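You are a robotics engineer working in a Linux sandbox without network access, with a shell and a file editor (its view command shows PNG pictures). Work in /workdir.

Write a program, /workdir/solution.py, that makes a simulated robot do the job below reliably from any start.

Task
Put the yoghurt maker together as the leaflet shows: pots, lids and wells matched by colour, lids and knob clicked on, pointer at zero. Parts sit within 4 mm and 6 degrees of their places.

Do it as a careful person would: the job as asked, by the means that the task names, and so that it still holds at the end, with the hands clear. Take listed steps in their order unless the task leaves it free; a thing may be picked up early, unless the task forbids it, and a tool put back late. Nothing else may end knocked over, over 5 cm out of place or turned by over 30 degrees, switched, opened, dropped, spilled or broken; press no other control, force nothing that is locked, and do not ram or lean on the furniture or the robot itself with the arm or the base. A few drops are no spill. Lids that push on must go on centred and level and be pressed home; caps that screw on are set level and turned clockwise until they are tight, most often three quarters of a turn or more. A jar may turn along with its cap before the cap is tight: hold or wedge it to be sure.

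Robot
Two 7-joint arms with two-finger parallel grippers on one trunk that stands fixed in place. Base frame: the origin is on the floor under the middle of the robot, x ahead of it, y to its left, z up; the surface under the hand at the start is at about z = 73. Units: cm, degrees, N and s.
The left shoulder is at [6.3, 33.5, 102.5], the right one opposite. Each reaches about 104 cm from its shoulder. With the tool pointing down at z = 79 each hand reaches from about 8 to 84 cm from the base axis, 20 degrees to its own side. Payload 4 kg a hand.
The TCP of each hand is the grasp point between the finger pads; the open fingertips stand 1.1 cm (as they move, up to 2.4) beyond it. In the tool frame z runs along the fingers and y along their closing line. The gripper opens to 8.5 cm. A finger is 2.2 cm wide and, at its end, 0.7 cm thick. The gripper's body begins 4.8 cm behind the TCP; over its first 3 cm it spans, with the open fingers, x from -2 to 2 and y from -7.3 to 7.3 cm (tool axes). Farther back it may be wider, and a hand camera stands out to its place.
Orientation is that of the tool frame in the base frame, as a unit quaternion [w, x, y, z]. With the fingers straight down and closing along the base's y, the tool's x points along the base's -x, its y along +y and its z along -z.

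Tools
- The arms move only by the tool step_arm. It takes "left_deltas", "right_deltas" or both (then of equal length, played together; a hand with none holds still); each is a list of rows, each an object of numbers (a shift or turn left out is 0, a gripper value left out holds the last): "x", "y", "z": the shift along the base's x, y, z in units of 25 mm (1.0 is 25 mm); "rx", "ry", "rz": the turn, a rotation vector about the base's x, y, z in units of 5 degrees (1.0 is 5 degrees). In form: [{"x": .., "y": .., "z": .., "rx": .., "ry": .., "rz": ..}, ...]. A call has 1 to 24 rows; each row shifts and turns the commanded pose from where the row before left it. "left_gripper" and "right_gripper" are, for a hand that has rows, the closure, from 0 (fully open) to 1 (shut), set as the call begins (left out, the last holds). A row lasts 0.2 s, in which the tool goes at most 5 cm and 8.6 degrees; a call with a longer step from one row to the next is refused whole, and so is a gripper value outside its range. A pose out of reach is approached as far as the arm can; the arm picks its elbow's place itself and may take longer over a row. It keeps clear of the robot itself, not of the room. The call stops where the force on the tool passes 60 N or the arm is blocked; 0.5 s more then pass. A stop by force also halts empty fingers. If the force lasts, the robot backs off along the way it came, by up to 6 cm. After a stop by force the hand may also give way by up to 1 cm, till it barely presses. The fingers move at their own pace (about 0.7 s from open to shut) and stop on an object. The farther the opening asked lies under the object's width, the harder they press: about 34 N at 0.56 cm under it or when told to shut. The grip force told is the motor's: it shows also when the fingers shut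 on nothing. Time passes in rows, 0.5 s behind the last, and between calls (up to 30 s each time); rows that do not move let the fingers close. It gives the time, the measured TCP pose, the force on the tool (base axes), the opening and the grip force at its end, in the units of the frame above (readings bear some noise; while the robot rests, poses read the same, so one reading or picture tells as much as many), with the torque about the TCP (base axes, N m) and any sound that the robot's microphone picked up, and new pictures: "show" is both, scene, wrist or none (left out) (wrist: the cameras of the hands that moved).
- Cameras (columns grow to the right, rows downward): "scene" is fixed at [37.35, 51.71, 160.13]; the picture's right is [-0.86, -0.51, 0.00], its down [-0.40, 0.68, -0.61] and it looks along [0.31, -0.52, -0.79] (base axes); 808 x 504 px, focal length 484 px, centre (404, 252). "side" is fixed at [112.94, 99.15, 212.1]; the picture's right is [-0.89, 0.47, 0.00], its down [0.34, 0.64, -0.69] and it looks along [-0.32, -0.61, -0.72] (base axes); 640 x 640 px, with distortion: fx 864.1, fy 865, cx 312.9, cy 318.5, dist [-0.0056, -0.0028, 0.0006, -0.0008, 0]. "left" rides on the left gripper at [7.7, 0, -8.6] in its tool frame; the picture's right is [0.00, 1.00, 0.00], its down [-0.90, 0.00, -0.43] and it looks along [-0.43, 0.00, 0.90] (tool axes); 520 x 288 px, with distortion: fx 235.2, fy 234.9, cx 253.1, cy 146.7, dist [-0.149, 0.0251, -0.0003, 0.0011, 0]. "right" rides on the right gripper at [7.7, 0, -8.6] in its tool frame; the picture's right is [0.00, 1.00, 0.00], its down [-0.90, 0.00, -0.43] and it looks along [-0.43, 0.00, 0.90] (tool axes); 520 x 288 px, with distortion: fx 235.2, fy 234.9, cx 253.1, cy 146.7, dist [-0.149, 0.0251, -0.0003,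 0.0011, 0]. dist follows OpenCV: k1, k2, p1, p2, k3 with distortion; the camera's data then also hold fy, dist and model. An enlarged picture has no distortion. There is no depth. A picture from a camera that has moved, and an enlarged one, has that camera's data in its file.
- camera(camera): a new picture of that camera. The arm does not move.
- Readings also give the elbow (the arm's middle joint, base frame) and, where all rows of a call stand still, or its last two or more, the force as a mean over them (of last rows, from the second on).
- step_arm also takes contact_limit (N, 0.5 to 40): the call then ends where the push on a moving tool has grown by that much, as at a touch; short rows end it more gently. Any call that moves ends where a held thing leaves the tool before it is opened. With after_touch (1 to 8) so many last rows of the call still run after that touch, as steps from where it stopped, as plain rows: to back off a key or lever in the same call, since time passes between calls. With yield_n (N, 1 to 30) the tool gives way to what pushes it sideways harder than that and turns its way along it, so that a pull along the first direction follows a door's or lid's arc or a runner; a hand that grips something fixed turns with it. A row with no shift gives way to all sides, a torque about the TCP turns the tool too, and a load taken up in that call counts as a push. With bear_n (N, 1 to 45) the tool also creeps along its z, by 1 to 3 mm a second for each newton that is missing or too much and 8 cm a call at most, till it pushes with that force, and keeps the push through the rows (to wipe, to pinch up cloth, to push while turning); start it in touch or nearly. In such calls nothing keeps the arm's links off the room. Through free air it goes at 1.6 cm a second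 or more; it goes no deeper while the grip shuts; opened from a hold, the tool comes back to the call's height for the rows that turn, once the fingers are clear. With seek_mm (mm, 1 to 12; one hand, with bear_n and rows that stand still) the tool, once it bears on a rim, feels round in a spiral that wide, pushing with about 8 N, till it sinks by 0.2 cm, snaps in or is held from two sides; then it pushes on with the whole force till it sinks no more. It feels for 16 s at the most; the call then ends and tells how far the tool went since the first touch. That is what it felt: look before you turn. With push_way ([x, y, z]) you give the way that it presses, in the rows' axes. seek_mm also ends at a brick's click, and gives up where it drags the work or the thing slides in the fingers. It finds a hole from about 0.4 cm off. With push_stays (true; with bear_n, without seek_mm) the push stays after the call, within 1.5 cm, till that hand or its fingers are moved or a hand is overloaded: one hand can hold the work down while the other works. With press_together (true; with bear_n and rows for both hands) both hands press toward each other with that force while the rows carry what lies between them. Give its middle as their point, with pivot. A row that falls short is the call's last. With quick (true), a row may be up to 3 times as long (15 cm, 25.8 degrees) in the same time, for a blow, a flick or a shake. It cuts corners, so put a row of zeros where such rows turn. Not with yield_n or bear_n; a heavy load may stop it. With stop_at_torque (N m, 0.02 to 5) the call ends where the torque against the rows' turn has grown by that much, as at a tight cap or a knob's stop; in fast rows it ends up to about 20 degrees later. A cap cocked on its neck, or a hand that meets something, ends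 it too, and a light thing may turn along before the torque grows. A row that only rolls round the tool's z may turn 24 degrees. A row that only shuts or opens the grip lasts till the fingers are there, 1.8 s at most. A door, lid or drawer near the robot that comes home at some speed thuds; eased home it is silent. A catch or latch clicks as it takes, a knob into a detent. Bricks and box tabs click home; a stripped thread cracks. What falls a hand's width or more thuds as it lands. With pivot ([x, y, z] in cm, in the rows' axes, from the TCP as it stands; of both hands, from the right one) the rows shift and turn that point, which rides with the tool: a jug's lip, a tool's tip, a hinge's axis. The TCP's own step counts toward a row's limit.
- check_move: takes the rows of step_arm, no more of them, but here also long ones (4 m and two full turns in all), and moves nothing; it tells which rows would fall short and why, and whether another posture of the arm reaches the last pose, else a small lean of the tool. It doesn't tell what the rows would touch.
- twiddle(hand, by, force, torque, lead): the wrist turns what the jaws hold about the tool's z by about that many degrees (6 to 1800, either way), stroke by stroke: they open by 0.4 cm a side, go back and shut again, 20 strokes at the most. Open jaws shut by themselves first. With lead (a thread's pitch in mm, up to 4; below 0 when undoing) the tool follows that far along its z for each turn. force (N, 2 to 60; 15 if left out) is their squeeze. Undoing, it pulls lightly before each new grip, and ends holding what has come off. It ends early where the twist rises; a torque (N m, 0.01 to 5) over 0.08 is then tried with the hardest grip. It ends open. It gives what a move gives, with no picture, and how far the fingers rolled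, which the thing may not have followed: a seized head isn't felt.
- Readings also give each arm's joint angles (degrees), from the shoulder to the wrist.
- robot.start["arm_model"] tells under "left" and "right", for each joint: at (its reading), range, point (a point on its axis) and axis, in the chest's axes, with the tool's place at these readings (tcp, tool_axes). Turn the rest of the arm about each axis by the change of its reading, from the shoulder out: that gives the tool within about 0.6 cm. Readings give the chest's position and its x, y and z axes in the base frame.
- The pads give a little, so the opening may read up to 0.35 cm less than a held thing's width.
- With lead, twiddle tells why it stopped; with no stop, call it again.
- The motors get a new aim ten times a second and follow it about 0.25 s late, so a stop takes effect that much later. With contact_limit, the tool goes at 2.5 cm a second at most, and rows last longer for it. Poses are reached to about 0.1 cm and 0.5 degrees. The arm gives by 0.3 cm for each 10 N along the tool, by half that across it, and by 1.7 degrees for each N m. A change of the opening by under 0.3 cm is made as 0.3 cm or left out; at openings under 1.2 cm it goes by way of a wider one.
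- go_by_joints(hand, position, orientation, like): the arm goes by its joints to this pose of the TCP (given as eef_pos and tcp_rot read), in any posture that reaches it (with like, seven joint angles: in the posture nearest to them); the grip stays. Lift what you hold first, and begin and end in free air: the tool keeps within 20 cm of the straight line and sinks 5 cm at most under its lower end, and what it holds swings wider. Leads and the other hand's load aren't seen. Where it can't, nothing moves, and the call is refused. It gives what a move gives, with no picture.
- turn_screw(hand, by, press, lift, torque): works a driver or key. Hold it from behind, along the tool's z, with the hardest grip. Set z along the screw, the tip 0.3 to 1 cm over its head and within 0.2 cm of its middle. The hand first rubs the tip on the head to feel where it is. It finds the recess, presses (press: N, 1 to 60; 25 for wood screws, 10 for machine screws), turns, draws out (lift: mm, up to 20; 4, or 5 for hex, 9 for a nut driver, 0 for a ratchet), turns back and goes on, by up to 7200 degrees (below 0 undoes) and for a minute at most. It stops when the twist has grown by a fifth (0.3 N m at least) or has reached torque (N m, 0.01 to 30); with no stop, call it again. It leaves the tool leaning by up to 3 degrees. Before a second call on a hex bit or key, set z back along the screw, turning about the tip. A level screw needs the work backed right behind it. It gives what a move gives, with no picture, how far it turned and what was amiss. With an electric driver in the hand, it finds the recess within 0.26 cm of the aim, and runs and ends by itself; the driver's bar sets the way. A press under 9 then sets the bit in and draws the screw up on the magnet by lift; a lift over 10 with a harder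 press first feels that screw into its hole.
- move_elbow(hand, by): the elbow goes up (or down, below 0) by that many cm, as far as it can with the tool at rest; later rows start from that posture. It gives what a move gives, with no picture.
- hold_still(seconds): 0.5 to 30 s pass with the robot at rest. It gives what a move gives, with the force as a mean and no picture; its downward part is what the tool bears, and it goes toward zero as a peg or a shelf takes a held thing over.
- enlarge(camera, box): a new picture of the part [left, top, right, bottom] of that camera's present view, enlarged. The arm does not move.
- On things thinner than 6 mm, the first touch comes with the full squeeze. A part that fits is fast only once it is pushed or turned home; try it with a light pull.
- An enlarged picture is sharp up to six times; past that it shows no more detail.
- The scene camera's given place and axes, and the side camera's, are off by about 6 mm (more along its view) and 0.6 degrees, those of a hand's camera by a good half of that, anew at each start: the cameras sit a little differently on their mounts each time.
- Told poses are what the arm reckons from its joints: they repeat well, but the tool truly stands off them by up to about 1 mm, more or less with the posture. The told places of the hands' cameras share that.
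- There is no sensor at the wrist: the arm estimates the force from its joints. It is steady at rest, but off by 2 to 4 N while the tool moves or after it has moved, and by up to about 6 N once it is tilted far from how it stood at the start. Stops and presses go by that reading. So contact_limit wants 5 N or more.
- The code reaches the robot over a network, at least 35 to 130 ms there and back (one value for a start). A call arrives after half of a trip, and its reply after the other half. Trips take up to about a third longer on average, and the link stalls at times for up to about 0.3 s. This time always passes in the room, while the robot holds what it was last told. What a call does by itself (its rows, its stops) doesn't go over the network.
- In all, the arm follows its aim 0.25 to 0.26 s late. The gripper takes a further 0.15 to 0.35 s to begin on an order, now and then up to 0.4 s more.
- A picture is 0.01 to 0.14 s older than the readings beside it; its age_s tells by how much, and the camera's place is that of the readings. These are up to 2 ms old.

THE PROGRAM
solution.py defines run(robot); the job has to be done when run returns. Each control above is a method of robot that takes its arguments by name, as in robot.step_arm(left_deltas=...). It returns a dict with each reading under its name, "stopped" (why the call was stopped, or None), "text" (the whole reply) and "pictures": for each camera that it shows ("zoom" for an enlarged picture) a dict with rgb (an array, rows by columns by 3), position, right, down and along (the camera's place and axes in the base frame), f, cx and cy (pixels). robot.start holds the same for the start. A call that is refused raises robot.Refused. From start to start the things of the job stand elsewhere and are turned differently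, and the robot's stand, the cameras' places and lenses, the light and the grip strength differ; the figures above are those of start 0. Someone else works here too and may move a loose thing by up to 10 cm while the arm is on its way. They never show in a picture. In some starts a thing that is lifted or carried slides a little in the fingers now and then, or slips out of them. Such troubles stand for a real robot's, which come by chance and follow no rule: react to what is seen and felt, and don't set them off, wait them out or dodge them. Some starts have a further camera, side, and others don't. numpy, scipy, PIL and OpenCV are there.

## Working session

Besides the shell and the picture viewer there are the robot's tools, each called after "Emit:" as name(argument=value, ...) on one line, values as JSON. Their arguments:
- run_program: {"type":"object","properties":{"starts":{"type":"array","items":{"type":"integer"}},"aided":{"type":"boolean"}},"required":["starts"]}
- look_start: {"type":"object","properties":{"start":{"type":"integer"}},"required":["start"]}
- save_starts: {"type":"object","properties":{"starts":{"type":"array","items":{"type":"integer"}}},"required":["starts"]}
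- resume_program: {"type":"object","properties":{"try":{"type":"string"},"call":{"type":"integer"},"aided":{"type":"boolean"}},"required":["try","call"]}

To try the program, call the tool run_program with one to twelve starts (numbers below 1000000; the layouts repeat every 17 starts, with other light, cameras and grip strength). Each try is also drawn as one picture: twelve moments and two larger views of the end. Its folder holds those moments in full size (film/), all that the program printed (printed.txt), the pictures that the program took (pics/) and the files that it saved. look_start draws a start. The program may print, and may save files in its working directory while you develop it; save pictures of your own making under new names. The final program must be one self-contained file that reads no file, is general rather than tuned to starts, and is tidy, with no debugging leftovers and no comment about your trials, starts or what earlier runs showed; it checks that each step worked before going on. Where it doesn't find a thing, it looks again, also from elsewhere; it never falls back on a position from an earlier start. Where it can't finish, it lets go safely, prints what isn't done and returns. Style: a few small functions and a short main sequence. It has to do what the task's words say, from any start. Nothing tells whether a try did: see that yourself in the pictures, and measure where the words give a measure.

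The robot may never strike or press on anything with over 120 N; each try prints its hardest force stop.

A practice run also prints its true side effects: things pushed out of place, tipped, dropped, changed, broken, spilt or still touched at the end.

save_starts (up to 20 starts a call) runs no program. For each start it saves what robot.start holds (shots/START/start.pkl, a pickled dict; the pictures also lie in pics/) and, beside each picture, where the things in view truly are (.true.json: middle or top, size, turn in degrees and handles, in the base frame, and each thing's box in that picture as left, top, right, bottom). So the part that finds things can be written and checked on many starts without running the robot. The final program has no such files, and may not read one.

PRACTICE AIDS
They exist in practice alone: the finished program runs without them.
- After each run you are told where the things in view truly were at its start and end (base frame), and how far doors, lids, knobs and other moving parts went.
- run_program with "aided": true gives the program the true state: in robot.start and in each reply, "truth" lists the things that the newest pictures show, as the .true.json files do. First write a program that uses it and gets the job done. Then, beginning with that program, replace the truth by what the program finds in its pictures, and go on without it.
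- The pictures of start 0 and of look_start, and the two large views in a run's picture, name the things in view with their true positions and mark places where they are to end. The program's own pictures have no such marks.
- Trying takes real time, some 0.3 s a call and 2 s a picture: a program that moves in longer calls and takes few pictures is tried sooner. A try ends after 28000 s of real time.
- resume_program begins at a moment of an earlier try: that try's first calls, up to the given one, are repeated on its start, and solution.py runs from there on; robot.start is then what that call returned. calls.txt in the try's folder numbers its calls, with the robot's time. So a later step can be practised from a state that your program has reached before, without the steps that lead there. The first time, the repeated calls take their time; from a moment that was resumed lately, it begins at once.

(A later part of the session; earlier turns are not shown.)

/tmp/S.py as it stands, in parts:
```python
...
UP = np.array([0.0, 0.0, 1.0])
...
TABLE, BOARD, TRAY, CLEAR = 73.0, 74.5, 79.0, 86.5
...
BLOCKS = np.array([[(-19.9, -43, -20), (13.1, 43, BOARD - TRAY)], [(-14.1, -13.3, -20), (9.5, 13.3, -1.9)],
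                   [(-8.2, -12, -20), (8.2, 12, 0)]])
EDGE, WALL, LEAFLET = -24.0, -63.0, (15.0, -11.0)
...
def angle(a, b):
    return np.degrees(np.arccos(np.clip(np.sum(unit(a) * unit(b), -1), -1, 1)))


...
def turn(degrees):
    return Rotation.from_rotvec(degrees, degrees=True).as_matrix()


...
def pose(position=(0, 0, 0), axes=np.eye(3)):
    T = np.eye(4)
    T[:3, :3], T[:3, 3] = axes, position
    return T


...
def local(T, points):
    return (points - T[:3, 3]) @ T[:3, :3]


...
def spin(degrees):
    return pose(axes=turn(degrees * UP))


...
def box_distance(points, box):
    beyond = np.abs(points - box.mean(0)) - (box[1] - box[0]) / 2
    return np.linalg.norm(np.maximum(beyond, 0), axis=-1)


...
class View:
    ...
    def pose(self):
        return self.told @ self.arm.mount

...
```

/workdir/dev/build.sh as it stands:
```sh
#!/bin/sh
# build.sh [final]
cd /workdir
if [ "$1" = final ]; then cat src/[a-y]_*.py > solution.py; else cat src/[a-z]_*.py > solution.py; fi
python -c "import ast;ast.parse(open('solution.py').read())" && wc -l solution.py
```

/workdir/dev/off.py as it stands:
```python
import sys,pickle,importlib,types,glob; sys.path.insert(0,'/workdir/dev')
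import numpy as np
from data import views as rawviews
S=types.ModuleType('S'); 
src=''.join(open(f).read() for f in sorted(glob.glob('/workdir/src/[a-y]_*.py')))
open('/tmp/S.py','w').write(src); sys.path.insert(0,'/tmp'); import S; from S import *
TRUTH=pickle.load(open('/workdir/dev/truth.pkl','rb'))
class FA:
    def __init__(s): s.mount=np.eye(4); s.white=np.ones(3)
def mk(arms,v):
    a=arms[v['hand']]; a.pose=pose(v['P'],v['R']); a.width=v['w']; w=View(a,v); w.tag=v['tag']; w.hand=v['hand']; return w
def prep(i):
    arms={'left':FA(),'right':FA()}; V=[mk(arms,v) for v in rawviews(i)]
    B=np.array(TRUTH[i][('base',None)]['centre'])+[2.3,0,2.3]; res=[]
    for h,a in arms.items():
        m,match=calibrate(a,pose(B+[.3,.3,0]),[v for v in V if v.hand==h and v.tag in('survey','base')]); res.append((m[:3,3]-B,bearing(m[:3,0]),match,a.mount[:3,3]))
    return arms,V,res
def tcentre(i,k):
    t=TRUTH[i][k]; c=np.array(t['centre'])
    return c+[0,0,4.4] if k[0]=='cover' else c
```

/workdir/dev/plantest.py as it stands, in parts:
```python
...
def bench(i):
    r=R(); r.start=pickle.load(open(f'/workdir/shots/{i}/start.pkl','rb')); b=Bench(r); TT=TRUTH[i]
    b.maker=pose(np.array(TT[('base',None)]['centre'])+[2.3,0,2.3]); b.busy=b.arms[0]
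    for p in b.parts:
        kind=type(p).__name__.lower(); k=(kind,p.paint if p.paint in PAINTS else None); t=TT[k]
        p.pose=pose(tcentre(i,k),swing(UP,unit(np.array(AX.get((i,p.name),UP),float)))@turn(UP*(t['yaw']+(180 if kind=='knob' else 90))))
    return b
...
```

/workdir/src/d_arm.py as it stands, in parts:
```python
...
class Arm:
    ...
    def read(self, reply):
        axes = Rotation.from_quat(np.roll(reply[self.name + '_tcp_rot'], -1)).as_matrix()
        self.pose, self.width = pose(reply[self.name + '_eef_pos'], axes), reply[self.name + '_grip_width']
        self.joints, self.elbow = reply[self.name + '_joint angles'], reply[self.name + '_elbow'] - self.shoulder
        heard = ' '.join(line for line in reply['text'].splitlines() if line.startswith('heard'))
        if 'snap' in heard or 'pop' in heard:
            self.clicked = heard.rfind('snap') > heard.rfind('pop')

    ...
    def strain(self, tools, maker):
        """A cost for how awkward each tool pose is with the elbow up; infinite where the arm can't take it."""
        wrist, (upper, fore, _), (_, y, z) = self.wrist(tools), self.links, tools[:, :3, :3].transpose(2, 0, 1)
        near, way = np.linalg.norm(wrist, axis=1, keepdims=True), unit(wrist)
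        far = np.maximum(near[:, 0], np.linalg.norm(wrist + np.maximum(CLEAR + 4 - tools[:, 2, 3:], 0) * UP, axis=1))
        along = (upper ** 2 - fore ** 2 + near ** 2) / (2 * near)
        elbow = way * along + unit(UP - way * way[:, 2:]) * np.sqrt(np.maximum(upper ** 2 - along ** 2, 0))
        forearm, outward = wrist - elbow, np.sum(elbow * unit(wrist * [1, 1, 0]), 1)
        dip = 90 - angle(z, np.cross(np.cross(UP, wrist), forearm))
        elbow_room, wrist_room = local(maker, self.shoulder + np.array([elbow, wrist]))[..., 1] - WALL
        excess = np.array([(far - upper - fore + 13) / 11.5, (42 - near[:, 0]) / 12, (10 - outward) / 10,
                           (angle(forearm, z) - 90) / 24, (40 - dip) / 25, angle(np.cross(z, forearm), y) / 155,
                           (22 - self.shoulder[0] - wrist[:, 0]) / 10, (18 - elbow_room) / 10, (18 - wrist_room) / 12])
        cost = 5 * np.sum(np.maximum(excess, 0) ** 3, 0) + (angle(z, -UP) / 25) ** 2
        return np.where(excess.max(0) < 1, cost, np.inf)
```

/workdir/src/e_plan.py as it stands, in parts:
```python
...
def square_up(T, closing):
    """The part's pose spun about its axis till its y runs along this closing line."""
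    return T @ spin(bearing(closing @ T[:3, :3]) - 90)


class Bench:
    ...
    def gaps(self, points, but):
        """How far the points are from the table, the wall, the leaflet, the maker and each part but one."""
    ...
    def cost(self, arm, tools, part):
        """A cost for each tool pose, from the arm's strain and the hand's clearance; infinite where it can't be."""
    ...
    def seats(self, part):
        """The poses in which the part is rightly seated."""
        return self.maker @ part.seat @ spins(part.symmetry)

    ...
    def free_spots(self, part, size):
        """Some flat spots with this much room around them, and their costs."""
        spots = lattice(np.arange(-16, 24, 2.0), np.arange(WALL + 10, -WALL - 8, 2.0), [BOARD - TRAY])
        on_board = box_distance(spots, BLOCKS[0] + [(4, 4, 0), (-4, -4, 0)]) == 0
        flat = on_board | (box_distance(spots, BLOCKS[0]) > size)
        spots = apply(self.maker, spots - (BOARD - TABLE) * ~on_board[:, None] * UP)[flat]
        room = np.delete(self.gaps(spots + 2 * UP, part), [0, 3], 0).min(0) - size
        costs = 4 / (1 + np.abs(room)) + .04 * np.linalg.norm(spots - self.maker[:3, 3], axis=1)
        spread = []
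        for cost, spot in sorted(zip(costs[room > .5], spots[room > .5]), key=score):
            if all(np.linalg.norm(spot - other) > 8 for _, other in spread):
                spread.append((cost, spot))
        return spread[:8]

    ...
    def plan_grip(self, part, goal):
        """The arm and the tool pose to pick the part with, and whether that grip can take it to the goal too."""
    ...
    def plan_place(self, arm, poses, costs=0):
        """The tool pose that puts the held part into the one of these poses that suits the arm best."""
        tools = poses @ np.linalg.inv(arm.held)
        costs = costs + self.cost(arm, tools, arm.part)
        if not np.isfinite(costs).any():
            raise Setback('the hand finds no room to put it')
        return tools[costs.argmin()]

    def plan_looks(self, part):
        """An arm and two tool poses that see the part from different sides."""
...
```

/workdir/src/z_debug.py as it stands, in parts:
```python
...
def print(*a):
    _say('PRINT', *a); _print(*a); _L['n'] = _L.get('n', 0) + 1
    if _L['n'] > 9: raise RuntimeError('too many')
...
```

```bash
cd /workdir; sed -i 's/np.linalg.norm(spot - other) > 8 for/np.linalg.norm(spot - other) > 5 for/; s/return spread\[:8\]/return spread[:30]/' src/e_plan.py; cat > dev/plantest2.py <<'EOF'
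import sys; sys.path.insert(0,'/workdir/dev')
from plantest import *
def go2(seed):
    rng=np.random.default_rng(seed); i=seed%17; b=bench(i); k=rng.choice([0,1,2,6,7,8,12]); p=b.parts[k]
    for q in b.parts[:k]: q.pose=b.seats(q)[0]; q.done=True
    start=p.pose[:3,3]
    while True:
        t=rng.uniform(); c=start*(1-t)+b.maker[:3,3]*t+rng.normal(0,6,3)*[1,1,0]; l=local(b.maker,c)
        on=box_distance(l*[1,1,0]-10*UP,BLOCKS[0]); c[2]=(BOARD if on==0 else TABLE)+p.radius
        if 0<on<p.half+1 or l[0]<EDGE+4: continue
        g=np.delete(b.gaps(c[None],p),[0,3],0).min()
        if g>np.hypot(p.radius,p.half)*.9: break
    p.pose=pose(c)@spin(rng.uniform(0,360))@pose(axes=turn([0,90,0])); s=f'{seed} L{i} {p.name} {l[:2].round(0)} ax{p.pose[:2,2].round(1)}:'; t0=time.process_time()
    for n in range(6):
        try:
            b.busy=b.plan_looks(p)[0]; arm,tool,direct=b.plan_grip(p,b.seats(p)[0])
        except Setback as e: s+=' FAIL'; break
        b.busy=arm; c1=b.cost(arm,tool[None],p)[0]; arm.part=p; arm.held=np.linalg.inv(tool)@p.pose
        if direct: t2=b.plan_place(arm,b.seats(p))
        else:
            rests,costs=b.rests(p); t2=b.plan_place(arm,rests@np.linalg.inv(square_up(arm.held,np.eye(3)[1]))@arm.held,costs)
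        c2=b.cost(arm,t2[None],p)[0]; arm.part=None; p.pose=t2@arm.held
        s+=f" {arm.name[0]}{angle(tool[:3,2],-UP):.0f}/{angle(t2[:3,2],-UP):.0f} c{c1:.0f}/{c2:.0f}"+('D' if direct else 'U' if p.pose[2,2]>.9 else 'L')
        if direct: break
    else: s+=' LOOP'
    print(s,'%.0fs'%(time.process_time()-t0),flush=True)
if __name__=='__main__': Pool(2).map(go2,range(int(sys.argv[1]),int(sys.argv[2])),1)
EOF
export OMP_NUM_THREADS=1; time python dev/plantest.py 0 8 11 15 13; time python dev/plantest2.py 0 50
```

```text
0: yellow pot r 0/0 c5/2 ASIDE[52.0, -62.0, 76.0] ax[0.9, 0.5, 0.0]; yellow pot r 40/50 c6/7 ASIDE[70.0, -58.0, 76.0] ax[0.0, 0.0, 1.0]; 8s
8: green pot r 10/10 c5/8 ASIDE[52.0, -48.0, 76.0] ax[0.9, 0.5, 0.0]; green pot r 40/50 c10/4 ASIDE[42.0, -48.0, 76.0] ax[0.0, 0.0, 1.0]; purple pot r 10/10 c3/4 ASIDE[46.0, -18.0, 77.0] ax[-0.5, 0.9, 0.0]; purple pot r 50/40 c6/5 ASIDE[80.0, -24.0, 76.0] ax[-0.0, -0.0, 1.0]; knob r 40/50 c12/7 ASIDE[52.0, -28.0, 75.0] ax[0.0, -0.0, 1.0]; 17s
11: yellow pot r 0/0 c2/3 ASIDE[41.0, -52.0, 76.0] ax[0.9, 0.5, 0.0]; yellow pot r 50/40 c6/6; 12s
15: red pot r 10/10 c2/3 ASIDE[61.0, -18.0, 77.0] ax[0.0, 1.0, 0.0]; red pot r 40/50 c8/7 ASIDE[71.0, -12.0, 76.0] ax[0.0, 0.0, 1.0]; 13s
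13: green pot r 10/30 c7/4; knob r 40/50 c15/7 ASIDE[52.0, -28.0, 75.0] ax[0.0, 0.0, 1.0]; 13s
1 L1 purple pot [ 12. -34.] ax[ 0.2 -1. ]: r30/60 c10/7U r0/0 c0/0D 4s
0 L0 blue pot [ -9. -24.] ax[-1.  -0.3]: r0/0 c1/2L r50/40 c5/5U r10/10 c1/1D 5s
3 L3 blue pot [  1. -19.] ax[-0.9  0.4]: r10/80 c11/17U r0/0 c0/2D 4s
2 L2 blue pot [ -4. -29.] ax[-0.1 -1. ]: r40/50 c5/8U r0/0 c0/1D 6s
4 L4 blue pot [ -9. -18.] ax[-0.7 -0.7]: l40/50 c9/7U l10/10 c1/1D 3s
6 L6 purple pot [ -9. -26.] ax[-0.5  0.9]: FAIL 0s
7 L7 knob [-16.  -7.] ax[0.5 0.8]: FAIL 1s
5 L5 orange pot [-11. -28.] ax[-0.9  0.4]: r10/80 c5/16U r10/10 c1/2D 3s
8 L8 blue pot [ -9. -18.] ax[0.4 0.9]: r10/80 c11/17U r10/10 c1/1D 4s
9 L9 red pot [ 20. -35.] ax[ 0.3 -1. ]: r0/0 c5/2L r50/40 c6/5U r10/10 c1/1D 3s
11 L11 green pot [  8. -19.] ax[-0.8 -0.5]: r10/80 c9/24U r10/10 c0/1D 1s
10 L10 blue pot [ -2. -17.] ax[0.6 0.8]: r10/10 c2/3L r50/40 c6/5U r20/20 c1/5D 4s
12 L12 orange pot [ -5. -30.] ax[ 0.6 -0.8]: r40/50 c7/7U r10/10 c1/1D 4s
14 L14 yellow pot [  5. -18.] ax[ 1. -0.]: r0/0 c10/2L r40/50 c5/7U r10/10 c0/4D 2s
13 L13 knob [-15.  17.] ax[-0.9  0.5]: r40/50 c11/7U r10/10 c4/5D 4s
15 L15 knob [-13.  21.] ax[ 1.  -0.2]: l40/50 c6/10U r10/10 c4/4D 3s
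16 L16 purple pot [ 11. -18.] ax[1.  0.1]: r10/80 c6/20U r10/10 c1/1D 3s
17 L0 blue pot [ -5. -24.] ax[-0.8  0.7]: l40/50 c8/4U l10/10 c0/1D 3s
18 L1 knob [-18.  21.] ax[ 0.8 -0.6]: r40/50 c10/7U r10/10 c4/5D 4s
20 L3 knob [-16.  -2.] ax[0.9 0.5]: FAIL 1s
19 L2 orange pot [ -1. -31.] ax[-1.  -0.2]: r10/80 c8/17U r0/0 c0/1D 3s
21 L4 red pot [ 18. -18.] ax[0.4 0.9]: r30/30 c13/5L r40/50 c9/4U r20/20 c2/4D 3s
23 L6 green pot [  5. -19.] ax[ 0.6 -0.8]: r30/60 c8/10U r0/0 c2/0D 1s
22 L5 blue pot [ -9. -20.] ax[ 1.  -0.1]: r20/70 c3/13U l10/10 c0/1D 4s
25 L8 purple pot [ 17. -56.] ax[0.4 0.9]: FAIL 0s
26 L9 knob [-6. 21.] ax[-1.  -0.3]: FAIL 1s
27 L10 green pot [ 12. -19.] ax[ 0.2 -1. ]: FAIL 0s
24 L7 red pot [  6. -19.] ax[-0.2 -1. ]: r10/10 c4/3L r40/50 c8/4U r10/10 c3/4D 3s
29 L12 knob [-17.   4.] ax[0.1 1. ]: FAIL 1s
30 L13 green pot [ 26. -16.] ax[ 0.8 -0.6]: FAIL 0s
28 L11 orange pot [ -1. -27.] ax[ 0.2 -1. ]: r50/40 c6/5U r10/10 c0/1D 4s
31 L14 purple pot [ 19. -18.] ax[0.2 1. ]: r50/50 c11/7L r50/40 c7/5U r20/20 c2/2D 4s
32 L15 knob [ 4. 18.] ax[ 0.9 -0.5]: l10/10 c5/3L r40/50 c6/11U r10/10 c4/6D 6s
34 L0 green pot [ 22. -18.] ax[-0.5  0.8]: FAIL 0s
33 L16 knob [-20.  10.] ax[ 0.3 -0.9]: l40/50 c8/11U l10/10 c5/6D 5s
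35 L1 green pot [ 10. -27.] ax[-0.5  0.9]: r40/50 c10/5U r0/0 c1/1D 2s
36 L2 red pot [ 12. -24.] ax[ 0.9 -0.4]: r0/0 c1/2L r50/40 c7/5U r10/10 c1/1D 3s
37 L3 yellow pot [  5. -18.] ax[-0.7 -0.7]: r0/0 c4/2L l40/50 c6/4U l10/10 c0/1D 2s
39 L5 knob [-8. 15.] ax[-0.5  0.8]: FAIL 0s
38 L4 yellow pot [ -4. -34.] ax[0.9 0.4]: r0/0 c1/2L r50/40 c7/6D 1s
41 L7 orange pot [ -3. -29.] ax[-0.9 -0.5]: r10/80 c7/21U r0/0 c0/1D 2s
42 L8 green pot [ 25. -23.] ax[-0.6  0.8]: r50/40 c14/4D 0s
40 L6 purple pot [  6. -18.] ax[-0.6  0.8]: r10/10 c3/2L r50/40 c5/5U r10/10 c1/1D 4s
43 L9 purple pot [  3. -41.] ax[0.2 1. ]: r40/50 c8/4U r10/10 c0/1D 3s
44 L10 orange pot [  4. -27.] ax[-0.9  0.4]: r20/70 c8/12U l10/10 c0/1D 2s
46 L12 purple pot [  8. -30.] ax[0.9 0.5]: r10/10 c2/4L r40/50 c5/7U r10/10 c1/1D 5s
47 L13 green pot [ 11. -17.] ax[ 1.  -0.2]: FAIL 0s
45 L11 knob [-18.  18.] ax[1.  0.3]: r0/0 c2/2L r40/50 c6/11U r0/0 c3/6D 7s
48 L14 green pot [  5. -17.] ax[-1.  -0.2]: FAIL 0s
49 L15 green pot [  8. -29.] ax[0.8 0.6]: r10/10 c2/2L r40/50 c5/8U r10/10 c1/1D 2s
real	0m34.613s
user	1m2.463s
sys	0m1.585s

real	1m8.504s
user	2m10.498s
sys	0m2.329s
```

```bash
cd /workdir; python - <<'EOF'
def sub(path, old, new, count=1):
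    s = open(path).read()
    assert s.count(old) >= 1, (path, old)
    open(path, 'w').write(s.replace(old, new, count))
sub('src/d_arm.py', '''        dip = 90 - angle(z, np.cross(np.cross(UP, wrist), forearm))
''', '''        dip, lean = 90 - angle(z, np.cross(np.cross(UP, wrist), forearm)), angle(z, -UP)
''')
sub('src/d_arm.py', '''        cost = 5 * np.sum(np.maximum(excess, 0) ** 3, 0) + (angle(z, -UP) / 25) ** 2
        return np.where(excess.max(0) < 1, cost, np.inf)''', '''        cost = 5 * np.sum(np.maximum(excess, 0) ** 3, 0) + (lean / 25) ** 2
        return np.where((excess.max(0) < 1) & (lean < 62), cost, np.inf)''')
EOF
export OMP_NUM_THREADS=1; python dev/plantest.py 0 8 11 15 13 7 14 4; python dev/plantest2.py 0 50 | grep -E "LOOP|FAIL|L.*L .*L "; dev/build.sh
```

```text
0: yellow pot r 0/0 c5/2 ASIDE[52.0, -62.0, 76.0] ax[0.9, 0.5, 0.0]; yellow pot r 40/50 c6/7 ASIDE[70.0, -58.0, 76.0] ax[0.0, 0.0, 1.0]; 8s
8: green pot r 10/10 c5/8 ASIDE[52.0, -48.0, 76.0] ax[0.9, 0.5, 0.0]; green pot r 40/50 c10/4 ASIDE[42.0, -48.0, 76.0] ax[0.0, 0.0, 1.0]; purple pot r 10/10 c3/4 ASIDE[46.0, -18.0, 77.0] ax[-0.5, 0.9, 0.0]; purple pot r 50/40 c6/5 ASIDE[80.0, -24.0, 76.0] ax[-0.0, -0.0, 1.0]; knob r 40/50 c12/7 ASIDE[52.0, -28.0, 75.0] ax[0.0, -0.0, 1.0]; 15s
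11: yellow pot r 0/0 c2/3 ASIDE[41.0, -52.0, 76.0] ax[0.9, 0.5, 0.0]; yellow pot r 50/40 c6/6; 10s
15: red pot r 10/10 c2/3 ASIDE[61.0, -18.0, 77.0] ax[0.0, 1.0, 0.0]; red pot r 40/50 c8/7 ASIDE[71.0, -12.0, 76.0] ax[0.0, 0.0, 1.0]; 12s
13: green pot r 10/30 c7/4; knob r 40/50 c15/7 ASIDE[52.0, -28.0, 75.0] ax[0.0, 0.0, 1.0]; 13s
7: knob l 0/0 c5/3 ASIDE[46.0, -16.0, 76.0] ax[-0.9, -0.5, 0.0]; knob l 40/50 c8/8 ASIDE[46.0, -16.0, 75.0] ax[0.0, 0.0, 1.0]; 15s
14: knob l 0/0 c6/3 ASIDE[49.0, 36.0, 76.0] ax[-0.0, -1.0, 0.0]; knob l 40/50 c6/11 ASIDE[51.0, -22.0, 75.0] ax[-0.0, -0.0, 1.0]; 13s
4: knob l 2/40 c3/7 ASIDE[51.0, -16.0, 75.0] ax[-0.0, -0.0, 1.0]; 10s
6 L6 purple pot [ -9. -26.] ax[-0.5  0.9]: FAIL 1s
7 L7 knob [-16.  -7.] ax[0.5 0.8]: FAIL 1s
20 L3 knob [-16.  -2.] ax[0.9 0.5]: FAIL 1s
25 L8 purple pot [ 17. -56.] ax[0.4 0.9]: FAIL 0s
26 L9 knob [-6. 21.] ax[-1.  -0.3]: FAIL 1s
27 L10 green pot [ 12. -19.] ax[ 0.2 -1. ]: FAIL 0s
29 L12 knob [-17.   4.] ax[0.1 1. ]: FAIL 1s
30 L13 green pot [ 26. -16.] ax[ 0.8 -0.6]: FAIL 0s
34 L0 green pot [ 22. -18.] ax[-0.5  0.8]: FAIL 0s
39 L5 knob [-8. 15.] ax[-0.5  0.8]: FAIL 0s
47 L13 green pot [ 11. -17.] ax[ 1.  -0.2]: FAIL 0s
48 L14 green pot [  5. -17.] ax[-1.  -0.2]: FAIL 0s
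1134 solution.py
```

Emit:
run_program(starts=[34,37,38,41,42,44,46,47,48], aided=true)

```text
start 34: the program ran to its end; ended at 71 s after 46 calls; force stops 0; side effects: none; picture: runs/021_start34/film.png
truly, at the start (base frame, cm): yoghurt pot middle [78.6, -34.9, 77.9], turned 106.0 degrees; yoghurt pot middle [67.9, -59.4, 75.7], turned -180.0 degrees; yoghurt pot middle [86.8, -31.1, 76.4], turned 29.0 degrees; yoghurt pot middle [66.5, -29.5, 77.9], turned -90.0 degrees; yoghurt pot middle [68.7, -38.1, 77.9], turned 146.0 degrees; yoghurt pot middle [80.9, -46.6, 77.9], turned -173.0 degrees; clear cover middle [61.7, 26.8, 79.7], turned -180.0 degrees; pot lid middle [59.4, 9.7, 75.2], turned -90.0 degrees; pot lid middle [58.0, -27.8, 75.2], turned -99.0 degrees; pot lid middle [58.2, -38.7, 75.2], turned -69.0 degrees; pot lid middle [68.3, 9.7, 75.2], turned -90.0 degrees; pot lid middle [77.2, 9.7, 75.2], turned -90.0 degrees; pot lid middle [55.4, -51.4, 75.2], turned -167.0 degrees; timer knob middle [48.8, -6.1, 75.4], turned -111.0 degrees; yoghurt maker base middle [66.1, -9.5, 76.7], turned -90.0 degrees; yoghurt maker board middle [65.0, -9.5, 73.7], turned -90.0 degrees
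truly, at the end (base frame, cm): yoghurt pot middle [78.6, -34.9, 77.9], turned 106.0 degrees; yoghurt pot middle [67.9, -59.4, 75.7], turned -180.0 degrees; yoghurt pot middle [86.8, -31.1, 76.4], turned 29.0 degrees; yoghurt pot middle [66.5, -29.5, 77.9], turned -90.0 degrees; yoghurt pot middle [68.7, -38.1, 77.9], turned 146.0 degrees; yoghurt pot middle [80.9, -46.6, 77.9], turned -173.0 degrees; clear cover middle [61.7, 26.8, 79.7], turned -180.0 degrees; pot lid middle [59.4, 9.7, 75.2], turned -90.0 degrees; pot lid middle [58.0, -27.8, 75.2], turned -99.0 degrees; pot lid middle [58.2, -38.7, 75.2], turned -69.0 degrees; pot lid middle [68.3, 9.7, 75.2], turned -90.0 degrees; pot lid middle [77.2, 9.7, 75.2], turned -90.0 degrees; pot lid middle [55.4, -51.4, 75.2], turned -167.0 degrees; timer knob middle [48.8, -6.1, 75.4], turned -111.0 degrees; yoghurt maker base middle [66.1, -9.5, 76.7], turned -90.0 degrees; yoghurt maker board middle [65.0, -9.5, 73.7], turned -90.0 degrees
Traceback (most recent call last):
  File "solution.py", line 1128, in run
    try: _run(_Robot(robot))
         ~~~~^^^^^^^^^^^^^^^
  File "solution.py", line 1027, in run
    survey(bench)
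    ~~~~~~^^^^^^^
  File "solution.py", line 1108, in g
    try: r = f(*a)
             ~^^^^
  File "solution.py", line 857, in survey
    options += [((match + .1 * isinstance(part, Lid)) / 2 ** misses, part, T)] * (match > .2)
               ~~~~~~~~~~~~~~~~~~~~~~~~~~~~~~~~~~~~~~~~~~~~~~~~~~~~~~~~~~~~~~~~^~~~~~~~~~~~~~
TypeError: can't multiply sequence by non-int of type 'numpy.bool'

start 37: the program ran to its end; ended at 69 s after 45 calls; force stops 0; side effects: none; picture: runs/021_start37/film.png
truly, at the start (base frame, cm): yoghurt pot middle [60.5, -23.0, 77.9], turned -90.0 degrees; yoghurt pot middle [50.6, -35.6, 77.9], turned 93.0 degrees; yoghurt pot middle [60.5, -14.5, 77.9], turned -90.0 degrees; yoghurt pot middle [51.5, -14.5, 77.9], turned -90.0 degrees; yoghurt pot middle [51.5, -23.0, 77.9], turned -90.0 degrees; yoghurt pot middle [60.7, -34.8, 77.9], turned -143.0 degrees; clear cover middle [54.3, 48.3, 79.7], turned 106.0 degrees; pot lid middle [44.4, 24.7, 75.2], turned -90.0 degrees; pot lid middle [39.5, -13.7, 75.2], turned 50.0 degrees; pot lid middle [36.9, -23.8, 75.2], turned 33.0 degrees; pot lid middle [53.3, 24.7, 75.2], turned -90.0 degrees; pot lid middle [62.2, 24.7, 75.2], turned -90.0 degrees; pot lid middle [39.1, -33.4, 75.2], turned -46.0 degrees; timer knob middle [34.5, 10.4, 75.4], turned -87.0 degrees; yoghurt maker base middle [51.1, 5.5, 76.7], turned -90.0 degrees; yoghurt maker board middle [50.0, 5.5, 73.7], turned -90.0 degrees
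truly, at the end (base frame, cm): yoghurt pot middle [60.5, -23.0, 77.9], turned -90.0 degrees; yoghurt pot middle [50.6, -35.6, 77.9], turned 93.0 degrees; yoghurt pot middle [60.5, -14.5, 77.9], turned -90.0 degrees; yoghurt pot middle [51.5, -14.5, 77.9], turned -90.0 degrees; yoghurt pot middle [51.5, -23.0, 77.9], turned -90.0 degrees; yoghurt pot middle [60.7, -34.8, 77.9], turned -143.0 degrees; clear cover middle [54.3, 48.3, 79.7], turned 106.0 degrees; pot lid middle [44.4, 24.7, 75.2], turned -90.0 degrees; pot lid middle [39.5, -13.7, 75.2], turned 50.0 degrees; pot lid middle [36.9, -23.8, 75.2], turned 33.0 degrees; pot lid middle [53.3, 24.7, 75.2], turned -90.0 degrees; pot lid middle [62.2, 24.7, 75.2], turned -90.0 degrees; pot lid middle [39.1, -33.4, 75.2], turned -46.0 degrees; timer knob middle [34.5, 10.4, 75.4], turned -87.0 degrees; yoghurt maker base middle [51.1, 5.5, 76.7], turned -90.0 degrees; yoghurt maker board middle [50.0, 5.5, 73.7], turned -90.0 degrees
Traceback (most recent call last):
  File "solution.py", line 1128, in run
    try: _run(_Robot(robot))
         ~~~~^^^^^^^^^^^^^^^
  File "solution.py", line 1027, in run
    survey(bench)
    ~~~~~~^^^^^^^
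  File "solution.py", line 1108, in g
    try: r = f(*a)
             ~^^^^
  File "solution.py", line 857, in survey
    options += [((match + .1 * isinstance(part, Lid)) / 2 ** misses, part, T)] * (match > .2)
               ~~~~~~~~~~~~~~~~~~~~~~~~~~~~~~~~~~~~~~~~~~~~~~~~~~~~~~~~~~~~~~~~^~~~~~~~~~~~~~
TypeError: can't multiply sequence by non-int of type 'numpy.bool'

start 38: the program ran to its end; ended at 71 s after 46 calls; force stops 0; side effects: none; picture: runs/021_start38/film.png
truly, at the start (base frame, cm): yoghurt pot middle [74.9, -24.1, 77.9], turned -116.0 degrees; yoghurt pot middle [61.4, -34.1, 77.9], turned -134.0 degrees; yoghurt pot middle [74.8, -13.5, 77.9], turned -63.0 degrees; yoghurt pot middle [65.4, -13.8, 77.9], turned -42.0 degrees; yoghurt pot middle [64.0, -23.9, 77.9], turned 147.0 degrees; yoghurt pot middle [72.9, -36.5, 77.9], turned -137.0 degrees; clear cover middle [60.7, 47.1, 79.7], turned 40.0 degrees; pot lid middle [49.2, 26.5, 75.2], turned 0.0 degrees; pot lid middle [46.1, -14.1, 75.2], turned 68.0 degrees; pot lid middle [50.4, -25.4, 75.2], turned 31.0 degrees; pot lid middle [63.3, 24.7, 75.2], turned -90.0 degrees; pot lid middle [74.8, 25.9, 75.2], turned -84.0 degrees; pot lid middle [52.6, -34.8, 75.2], turned -104.0 degrees; timer knob middle [42.3, 13.2, 74.7], turned -30.0 degrees; yoghurt maker base middle [61.1, 5.5, 76.7], turned -90.0 degrees; yoghurt maker board middle [60.0, 5.5, 73.7], turned -90.0 degrees
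truly, at the end (base frame, cm): yoghurt pot middle [74.9, -24.1, 77.9], turned -116.0 degrees; yoghurt pot middle [61.4, -34.1, 77.9], turned -134.0 degrees; yoghurt pot middle [74.8, -13.5, 77.9], turned -63.0 degrees; yoghurt pot middle [65.4, -13.8, 77.9], turned -42.0 degrees; yoghurt pot middle [64.0, -23.9, 77.9], turned 147.0 degrees; yoghurt pot middle [72.9, -36.5, 77.9], turned -137.0 degrees; clear cover middle [60.7, 47.1, 79.7], turned 40.0 degrees; pot lid middle [49.2, 26.5, 75.2], turned 0.0 degrees; pot lid middle [46.1, -14.1, 75.2], turned 68.0 degrees; pot lid middle [50.4, -25.4, 75.2], turned 31.0 degrees; pot lid middle [63.3, 24.7, 75.2], turned -90.0 degrees; pot lid middle [74.8, 25.9, 75.2], turned -84.0 degrees; pot lid middle [52.6, -34.8, 75.2], turned -104.0 degrees; timer knob middle [42.3, 13.2, 74.7], turned -30.0 degrees; yoghurt maker base middle [61.1, 5.5, 76.7], turned -90.0 degrees; yoghurt maker board middle [60.0, 5.5, 73.7], turned -90.0 degrees
Traceback (most recent call last):
  File "solution.py", line 1128, in run
    try: _run(_Robot(robot))
         ~~~~^^^^^^^^^^^^^^^
  File "solution.py", line 1027, in run
    survey(bench)
    ~~~~~~^^^^^^^
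  File "solution.py", line 1108, in g
    try: r = f(*a)
             ~^^^^
  File "solution.py", line 857, in survey
    options += [((match + .1 * isinstance(part, Lid)) / 2 ** misses, part, T)] * (match > .2)
               ~~~~~~~~~~~~~~~~~~~~~~~~~~~~~~~~~~~~~~~~~~~~~~~~~~~~~~~~~~~~~~~~^~~~~~~~~~~~~~
TypeError: can't multiply sequence by non-int of type 'numpy.bool'

start 41: the program ran to its end; ended at 69 s after 46 calls; force stops 0; side effects: none; picture: runs/021_start41/film.png
truly, at the start (base frame, cm): yoghurt pot middle [64.5, -20.1, 77.9], turned -171.0 degrees; yoghurt pot middle [56.5, -31.5, 77.9], turned -90.0 degrees; yoghurt pot middle [74.9, -17.6, 76.4], turned -177.0 degrees; yoghurt pot middle [55.4, -14.9, 77.9], turned -31.0 degrees; yoghurt pot middle [56.5, -23.0, 77.9], turned -90.0 degrees; yoghurt pot middle [67.0, -35.7, 77.9], turned -145.0 degrees; clear cover middle [52.7, 43.6, 79.7], turned 89.0 degrees; pot lid middle [49.4, 24.7, 75.2], turned -90.0 degrees; pot lid middle [46.5, -14.5, 75.2], turned -90.0 degrees; pot lid middle [46.5, -23.0, 75.2], turned -90.0 degrees; pot lid middle [58.3, 24.7, 75.2], turned -90.0 degrees; pot lid middle [67.2, 24.7, 75.2], turned -90.0 degrees; pot lid middle [47.3, -36.9, 75.2], turned 127.0 degrees; timer knob middle [36.7, 11.2, 74.5], turned -92.0 degrees; yoghurt maker base middle [56.1, 5.5, 76.7], turned -90.0 degrees; yoghurt maker board middle [55.0, 5.5, 73.7], turned -90.0 degrees
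truly, at the end (base frame, cm): yoghurt pot middle [64.5, -20.1, 77.9], turned -171.0 degrees; yoghurt pot middle [56.5, -31.5, 77.9], turned -90.0 degrees; yoghurt pot middle [74.9, -17.6, 76.4], turned -177.0 degrees; yoghurt pot middle [55.4, -14.9, 77.9], turned -31.0 degrees; yoghurt pot middle [56.5, -23.0, 77.9], turned -90.0 degrees; yoghurt pot middle [67.0, -35.7, 77.9], turned -145.0 degrees; clear cover middle [52.7, 43.6, 79.7], turned 89.0 degrees; pot lid middle [49.4, 24.7, 75.2], turned -90.0 degrees; pot lid middle [46.5, -14.5, 75.2], turned -90.0 degrees; pot lid middle [46.5, -23.0, 75.2], turned -90.0 degrees; pot lid middle [58.3, 24.7, 75.2], turned -90.0 degrees; pot lid middle [67.2, 24.7, 75.2], turned -90.0 degrees; pot lid middle [47.3, -36.9, 75.2], turned 127.0 degrees; timer knob middle [36.7, 11.2, 74.5], turned -92.0 degrees; yoghurt maker base middle [56.1, 5.5, 76.7], turned -90.0 degrees; yoghurt maker board middle [55.0, 5.5, 73.7], turned -90.0 degrees
Traceback (most recent call last):
  File "solution.py", line 1128, in run
    try: _run(_Robot(robot))
         ~~~~^^^^^^^^^^^^^^^
  File "solution.py", line 1027, in run
    survey(bench)
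    ~~~~~~^^^^^^^
  File "solution.py", line 1108, in g
    try: r = f(*a)
             ~^^^^
  File "solution.py", line 857, in survey
    options += [((match + .1 * isinstance(part, Lid)) / 2 ** misses, part, T)] * (match > .2)
               ~~~~~~~~~~~~~~~~~~~~~~~~~~~~~~~~~~~~~~~~~~~~~~~~~~~~~~~~~~~~~~~~^~~~~~~~~~~~~~
TypeError: can't multiply sequence by non-int of type 'numpy.bool'

start 42: the program ran to its end; ended at 68 s after 46 calls; force stops 0; side effects: none; picture: runs/021_start42/film.png
truly, at the start (base frame, cm): yoghurt pot middle [66.5, -26.6, 77.9], turned -104.0 degrees; yoghurt pot middle [64.3, -34.3, 77.9], turned -98.0 degrees; yoghurt pot middle [79.0, -18.9, 75.7], turned -98.0 degrees; yoghurt pot middle [59.7, -18.0, 77.9], turned 5.0 degrees; yoghurt pot middle [54.1, -27.9, 77.9], turned -2.0 degrees; yoghurt pot middle [78.5, -37.1, 75.7], turned 87.0 degrees; clear cover middle [51.2, 46.6, 79.7], turned 85.0 degrees; pot lid middle [49.4, 24.7, 75.2], turned -90.0 degrees; pot lid middle [46.5, -14.5, 75.2], turned -90.0 degrees; pot lid middle [46.5, -23.0, 75.2], turned -90.0 degrees; pot lid middle [58.3, 24.7, 75.2], turned -90.0 degrees; pot lid middle [67.1, 29.5, 75.2], turned -156.0 degrees; pot lid middle [48.2, -36.4, 75.2], turned 18.0 degrees; timer knob middle [36.7, 20.0, 74.5], turned -90.0 degrees; yoghurt maker base middle [56.1, 5.5, 76.7], turned -90.0 degrees; yoghurt maker board middle [55.0, 5.5, 73.7], turned -90.0 degrees
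truly, at the end (base frame, cm): yoghurt pot middle [66.5, -26.6, 77.9], turned -104.0 degrees; yoghurt pot middle [64.3, -34.3, 77.9], turned -98.0 degrees; yoghurt pot middle [79.0, -18.9, 75.7], turned -98.0 degrees; yoghurt pot middle [59.7, -18.0, 77.9], turned 5.0 degrees; yoghurt pot middle [54.1, -27.9, 77.9], turned -2.0 degrees; yoghurt pot middle [78.5, -37.1, 75.7], turned 87.0 degrees; clear cover middle [51.2, 46.6, 79.7], turned 85.0 degrees; pot lid middle [49.4, 24.7, 75.2], turned -90.0 degrees; pot lid middle [46.5, -14.5, 75.2], turned -90.0 degrees; pot lid middle [46.5, -23.0, 75.2], turned -90.0 degrees; pot lid middle [58.3, 24.7, 75.2], turned -90.0 degrees; pot lid middle [67.1, 29.5, 75.2], turned -156.0 degrees; pot lid middle [48.2, -36.4, 75.2], turned 18.0 degrees; timer knob middle [36.7, 20.0, 74.5], turned -90.0 degrees; yoghurt maker base middle [56.1, 5.5, 76.7], turned -90.0 degrees; yoghurt maker board middle [55.0, 5.5, 73.7], turned -90.0 degrees
Traceback (most recent call last):
  File "solution.py", line 1128, in run
    try: _run(_Robot(robot))
         ~~~~^^^^^^^^^^^^^^^
  File "solution.py", line 1027, in run
    survey(bench)
    ~~~~~~^^^^^^^
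  File "solution.py", line 1108, in g
    try: r = f(*a)
             ~^^^^
  File "solution.py", line 857, in survey
    options += [((match + .1 * isinstance(part, Lid)) / 2 ** misses, part, T)] * (match > .2)
               ~~~~~~~~~~~~~~~~~~~~~~~~~~~~~~~~~~~~~~~~~~~~~~~~~~~~~~~~~~~~~~~~^~~~~~~~~~~~~~
TypeError: can't multiply sequence by non-int of type 'numpy.bool'

start 44: the program ran to its end; ended at 73 s after 48 calls; force stops 0; side effects: none; picture: runs/021_start44/film.png
truly, at the start (base frame, cm): yoghurt pot middle [79.8, -20.5, 77.9], turned 28.0 degrees; yoghurt pot middle [66.5, -26.5, 77.9], turned -90.0 degrees; yoghurt pot middle [77.6, -7.4, 77.9], turned 105.0 degrees; yoghurt pot middle [66.5, -9.5, 77.9], turned -90.0 degrees; yoghurt pot middle [68.0, -18.3, 77.9], turned -72.0 degrees; yoghurt pot middle [75.2, -31.3, 77.9], turned 16.0 degrees; clear cover middle [67.1, 53.1, 79.7], turned 139.0 degrees; pot lid middle [56.1, 31.8, 75.2], turned 17.0 degrees; pot lid middle [56.5, -9.5, 75.2], turned -90.0 degrees; pot lid middle [56.5, -18.0, 75.2], turned -90.0 degrees; pot lid middle [68.1, 31.8, 75.2], turned 66.0 degrees; pot lid middle [78.0, 32.6, 75.2], turned 103.0 degrees; pot lid middle [54.9, -33.3, 74.9], turned 167.0 degrees; timer knob middle [50.3, 22.1, 75.4], turned -24.0 degrees; yoghurt maker base middle [66.1, 10.5, 76.7], turned -90.0 degrees; yoghurt maker board middle [65.0, 10.5, 73.7], turned -90.0 degrees
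truly, at the end (base frame, cm): yoghurt pot middle [79.8, -20.5, 77.9], turned 28.0 degrees; yoghurt pot middle [66.5, -26.5, 77.9], turned -90.0 degrees; yoghurt pot middle [77.6, -7.4, 77.9], turned 105.0 degrees; yoghurt pot middle [66.5, -9.5, 77.9], turned -90.0 degrees; yoghurt pot middle [68.0, -18.3, 77.9], turned -72.0 degrees; yoghurt pot middle [75.2, -31.3, 77.9], turned 16.0 degrees; clear cover middle [67.1, 53.1, 79.7], turned 139.0 degrees; pot lid middle [56.1, 31.8, 75.2], turned 17.0 degrees; pot lid middle [56.5, -9.5, 75.2], turned -90.0 degrees; pot lid middle [56.5, -18.0, 75.2], turned -90.0 degrees; pot lid middle [68.1, 31.8, 75.2], turned 66.0 degrees; pot lid middle [78.0, 32.6, 75.2], turned 103.0 degrees; pot lid middle [54.9, -33.3, 74.9], turned 167.0 degrees; timer knob middle [50.3, 22.1, 75.4], turned -24.0 degrees; yoghurt maker base middle [66.1, 10.5, 76.7], turned -90.0 degrees; yoghurt maker board middle [65.0, 10.5, 73.7], turned -90.0 degrees
Traceback (most recent call last):
  File "solution.py", line 1128, in run
    try: _run(_Robot(robot))
         ~~~~^^^^^^^^^^^^^^^
  File "solution.py", line 1027, in run
    survey(bench)
    ~~~~~~^^^^^^^
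  File "solution.py", line 1108, in g
    try: r = f(*a)
             ~^^^^
  File "solution.py", line 857, in survey
    options += [((match + .1 * isinstance(part, Lid)) / 2 ** misses, part, T)] * (match > .2)
               ~~~~~~~~~~~~~~~~~~~~~~~~~~~~~~~~~~~~~~~~~~~~~~~~~~~~~~~~~~~~~~~~^~~~~~~~~~~~~~
TypeError: can't multiply sequence by non-int of type 'numpy.bool'

start 46: the program ran to its end; ended at 67 s after 45 calls; force stops 0; side effects: none; picture: runs/021_start46/film.png
truly, at the start (base frame, cm): yoghurt pot middle [81.8, -33.0, 76.4], turned 147.0 degrees; yoghurt pot middle [61.5, -41.5, 77.9], turned -90.0 degrees; yoghurt pot middle [79.2, -22.4, 76.4], turned -68.0 degrees; yoghurt pot middle [61.5, -24.5, 77.9], turned -90.0 degrees; yoghurt pot middle [61.5, -33.0, 77.9], turned -90.0 degrees; yoghurt pot middle [74.3, -41.6, 77.9], turned -46.0 degrees; clear cover middle [60.2, 39.4, 79.6], turned -41.0 degrees; pot lid middle [46.9, 16.5, 75.2], turned 101.0 degrees; pot lid middle [51.5, -24.5, 75.2], turned -90.0 degrees; pot lid middle [51.5, -33.0, 75.2], turned -90.0 degrees; pot lid middle [63.3, 14.7, 75.2], turned -90.0 degrees; pot lid middle [72.2, 14.7, 75.2], turned -90.0 degrees; pot lid middle [51.5, -41.5, 75.2], turned -90.0 degrees; timer knob middle [44.4, -0.2, 75.4], turned 52.0 degrees; yoghurt maker base middle [61.1, -4.5, 76.7], turned -90.0 degrees; yoghurt maker board middle [60.0, -4.5, 73.7], turned -90.0 degrees
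truly, at the end (base frame, cm): yoghurt pot middle [81.8, -33.0, 76.4], turned 147.0 degrees; yoghurt pot middle [61.5, -41.5, 77.9], turned -90.0 degrees; yoghurt pot middle [79.2, -22.4, 76.4], turned -68.0 degrees; yoghurt pot middle [61.5, -24.5, 77.9], turned -90.0 degrees; yoghurt pot middle [61.5, -33.0, 77.9], turned -90.0 degrees; yoghurt pot middle [74.3, -41.6, 77.9], turned -46.0 degrees; clear cover middle [60.2, 39.4, 79.6], turned -41.0 degrees; pot lid middle [46.9, 16.5, 75.2], turned 101.0 degrees; pot lid middle [51.5, -24.5, 75.2], turned -90.0 degrees; pot lid middle [51.5, -33.0, 75.2], turned -90.0 degrees; pot lid middle [63.3, 14.7, 75.2], turned -90.0 degrees; pot lid middle [72.2, 14.7, 75.2], turned -90.0 degrees; pot lid middle [51.5, -41.5, 75.2], turned -90.0 degrees; timer knob middle [44.4, -0.2, 75.4], turned 52.0 degrees; yoghurt maker base middle [61.1, -4.5, 76.7], turned -90.0 degrees; yoghurt maker board middle [60.0, -4.5, 73.7], turned -90.0 degrees
Traceback (most recent call last):
  File "solution.py", line 1128, in run
    try: _run(_Robot(robot))
         ~~~~^^^^^^^^^^^^^^^
  File "solution.py", line 1027, in run
    survey(bench)
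    ~~~~~~^^^^^^^
  File "solution.py", line 1108, in g
    try: r = f(*a)
             ~^^^^
  File "solution.py", line 857, in survey
    options += [((match + .1 * isinstance(part, Lid)) / 2 ** misses, part, T)] * (match > .2)
               ~~~~~~~~~~~~~~~~~~~~~~~~~~~~~~~~~~~~~~~~~~~~~~~~~~~~~~~~~~~~~~~~^~~~~~~~~~~~~~
TypeError: can't multiply sequence by non-int of type 'numpy.bool'

start 47: the program ran to its end; ended at 68 s after 45 calls; force stops 0; side effects: none; picture: runs/021_start47/film.png
truly, at the start (base frame, cm): yoghurt pot middle [70.9, -19.1, 77.9], turned 122.0 degrees; yoghurt pot middle [56.5, -31.5, 77.9], turned -90.0 degrees; yoghurt pot middle [74.7, -8.5, 77.0], turned 73.0 degrees; yoghurt pot middle [56.5, -14.5, 77.9], turned -90.0 degrees; yoghurt pot middle [56.7, -21.8, 77.9], turned -18.0 degrees; yoghurt pot middle [65.9, -34.3, 77.9], turned 117.0 degrees; clear cover middle [59.9, 38.5, 79.7], turned -178.0 degrees; pot lid middle [49.4, 24.7, 75.2], turned -90.0 degrees; pot lid middle [46.5, -14.5, 75.2], turned -90.0 degrees; pot lid middle [46.5, -23.0, 75.2], turned -90.0 degrees; pot lid middle [58.3, 24.7, 75.2], turned -90.0 degrees; pot lid middle [67.2, 24.7, 75.2], turned -90.0 degrees; pot lid middle [46.5, -31.5, 75.2], turned -90.0 degrees; timer knob middle [36.6, 15.7, 74.5], turned -91.0 degrees; yoghurt maker base middle [56.1, 5.5, 76.7], turned -90.0 degrees; yoghurt maker board middle [55.0, 5.5, 73.7], turned -90.0 degrees
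truly, at the end (base frame, cm): yoghurt pot middle [70.9, -19.1, 77.9], turned 122.0 degrees; yoghurt pot middle [56.5, -31.5, 77.9], turned -90.0 degrees; yoghurt pot middle [74.7, -8.5, 77.0], turned 73.0 degrees; yoghurt pot middle [56.5, -14.5, 77.9], turned -90.0 degrees; yoghurt pot middle [56.7, -21.8, 77.9], turned -18.0 degrees; yoghurt pot middle [65.9, -34.3, 77.9], turned 117.0 degrees; clear cover middle [59.9, 38.5, 79.7], turned -178.0 degrees; pot lid middle [49.4, 24.7, 75.2], turned -90.0 degrees; pot lid middle [46.5, -14.5, 75.2], turned -90.0 degrees; pot lid middle [46.5, -23.0, 75.2], turned -90.0 degrees; pot lid middle [58.3, 24.7, 75.2], turned -90.0 degrees; pot lid middle [67.2, 24.7, 75.2], turned -90.0 degrees; pot lid middle [46.5, -31.5, 75.2], turned -90.0 degrees; timer knob middle [36.6, 15.7, 74.5], turned -91.0 degrees; yoghurt maker base middle [56.1, 5.5, 76.7], turned -90.0 degrees; yoghurt maker board middle [55.0, 5.5, 73.7], turned -90.0 degrees
Traceback (most recent call last):
  File "solution.py", line 1128, in run
    try: _run(_Robot(robot))
         ~~~~^^^^^^^^^^^^^^^
  File "solution.py", line 1027, in run
    survey(bench)
    ~~~~~~^^^^^^^
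  File "solution.py", line 1108, in g
    try: r = f(*a)
             ~^^^^
  File "solution.py", line 857, in survey
    options += [((match + .1 * isinstance(part, Lid)) / 2 ** misses, part, T)] * (match > .2)
               ~~~~~~~~~~~~~~~~~~~~~~~~~~~~~~~~~~~~~~~~~~~~~~~~~~~~~~~~~~~~~~~~^~~~~~~~~~~~~~
TypeError: can't multiply sequence by non-int of type 'numpy.bool'

start 48: the program ran to its end; ended at 72 s after 45 calls; force stops 0; side effects: none; picture: runs/021_start48/film.png
truly, at the start (base frame, cm): yoghurt pot middle [74.9, -21.8, 77.9], turned -168.0 degrees; yoghurt pot middle [66.5, -31.7, 77.9], turned 98.0 degrees; yoghurt pot middle [73.9, -12.8, 77.9], turned -122.0 degrees; yoghurt pot middle [61.5, -14.5, 77.9], turned -90.0 degrees; yoghurt pot middle [61.5, -23.0, 77.9], turned -90.0 degrees; yoghurt pot middle [75.8, -31.2, 77.9], turned 69.0 degrees; clear cover middle [62.0, 47.2, 79.7], turned 138.0 degrees; pot lid middle [54.4, 24.7, 75.2], turned -90.0 degrees; pot lid middle [47.0, -12.1, 75.2], turned 177.0 degrees; pot lid middle [53.2, -23.2, 75.2], turned 136.0 degrees; pot lid middle [64.2, 23.8, 75.2], turned -19.0 degrees; pot lid middle [72.2, 24.7, 75.2], turned -90.0 degrees; pot lid middle [53.1, -32.7, 75.2], turned 44.0 degrees; timer knob middle [42.1, 14.2, 74.5], turned 86.0 degrees; yoghurt maker base middle [61.1, 5.5, 76.7], turned -90.0 degrees; yoghurt maker board middle [60.0, 5.5, 73.7], turned -90.0 degrees
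truly, at the end (base frame, cm): yoghurt pot middle [74.9, -21.8, 77.9], turned -168.0 degrees; yoghurt pot middle [66.5, -31.7, 77.9], turned 98.0 degrees; yoghurt pot middle [73.9, -12.8, 77.9], turned -122.0 degrees; yoghurt pot middle [61.5, -14.5, 77.9], turned -90.0 degrees; yoghurt pot middle [61.5, -23.0, 77.9], turned -90.0 degrees; yoghurt pot middle [75.8, -31.2, 77.9], turned 69.0 degrees; clear cover middle [62.0, 47.2, 79.7], turned 138.0 degrees; pot lid middle [54.4, 24.7, 75.2], turned -90.0 degrees; pot lid middle [47.0, -12.1, 75.2], turned 177.0 degrees; pot lid middle [53.2, -23.2, 75.2], turned 136.0 degrees; pot lid middle [64.2, 23.8, 75.2], turned -19.0 degrees; pot lid middle [72.2, 24.7, 75.2], turned -90.0 degrees; pot lid middle [53.1, -32.7, 75.2], turned 44.0 degrees; timer knob middle [42.1, 14.2, 74.5], turned 86.0 degrees; yoghurt maker base middle [61.1, 5.5, 76.7], turned -90.0 degrees; yoghurt maker board middle [60.0, 5.5, 73.7], turned -90.0 degrees
Traceback (most recent call last):
  File "solution.py", line 1128, in run
    try: _run(_Robot(robot))
         ~~~~^^^^^^^^^^^^^^^
  File "solution.py", line 1027, in run
    survey(bench)
    ~~~~~~^^^^^^^
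  File "solution.py", line 1108, in g
    try: r = f(*a)
             ~^^^^
  File "solution.py", line 857, in survey
    options += [((match + .1 * isinstance(part, Lid)) / 2 ** misses, part, T)] * (match > .2)
               ~~~~~~~~~~~~~~~~~~~~~~~~~~~~~~~~~~~~~~~~~~~~~~~~~~~~~~~~~~~~~~~~^~~~~~~~~~~~~~
TypeError: can't multiply sequence by non-int of type 'numpy.bool'
```

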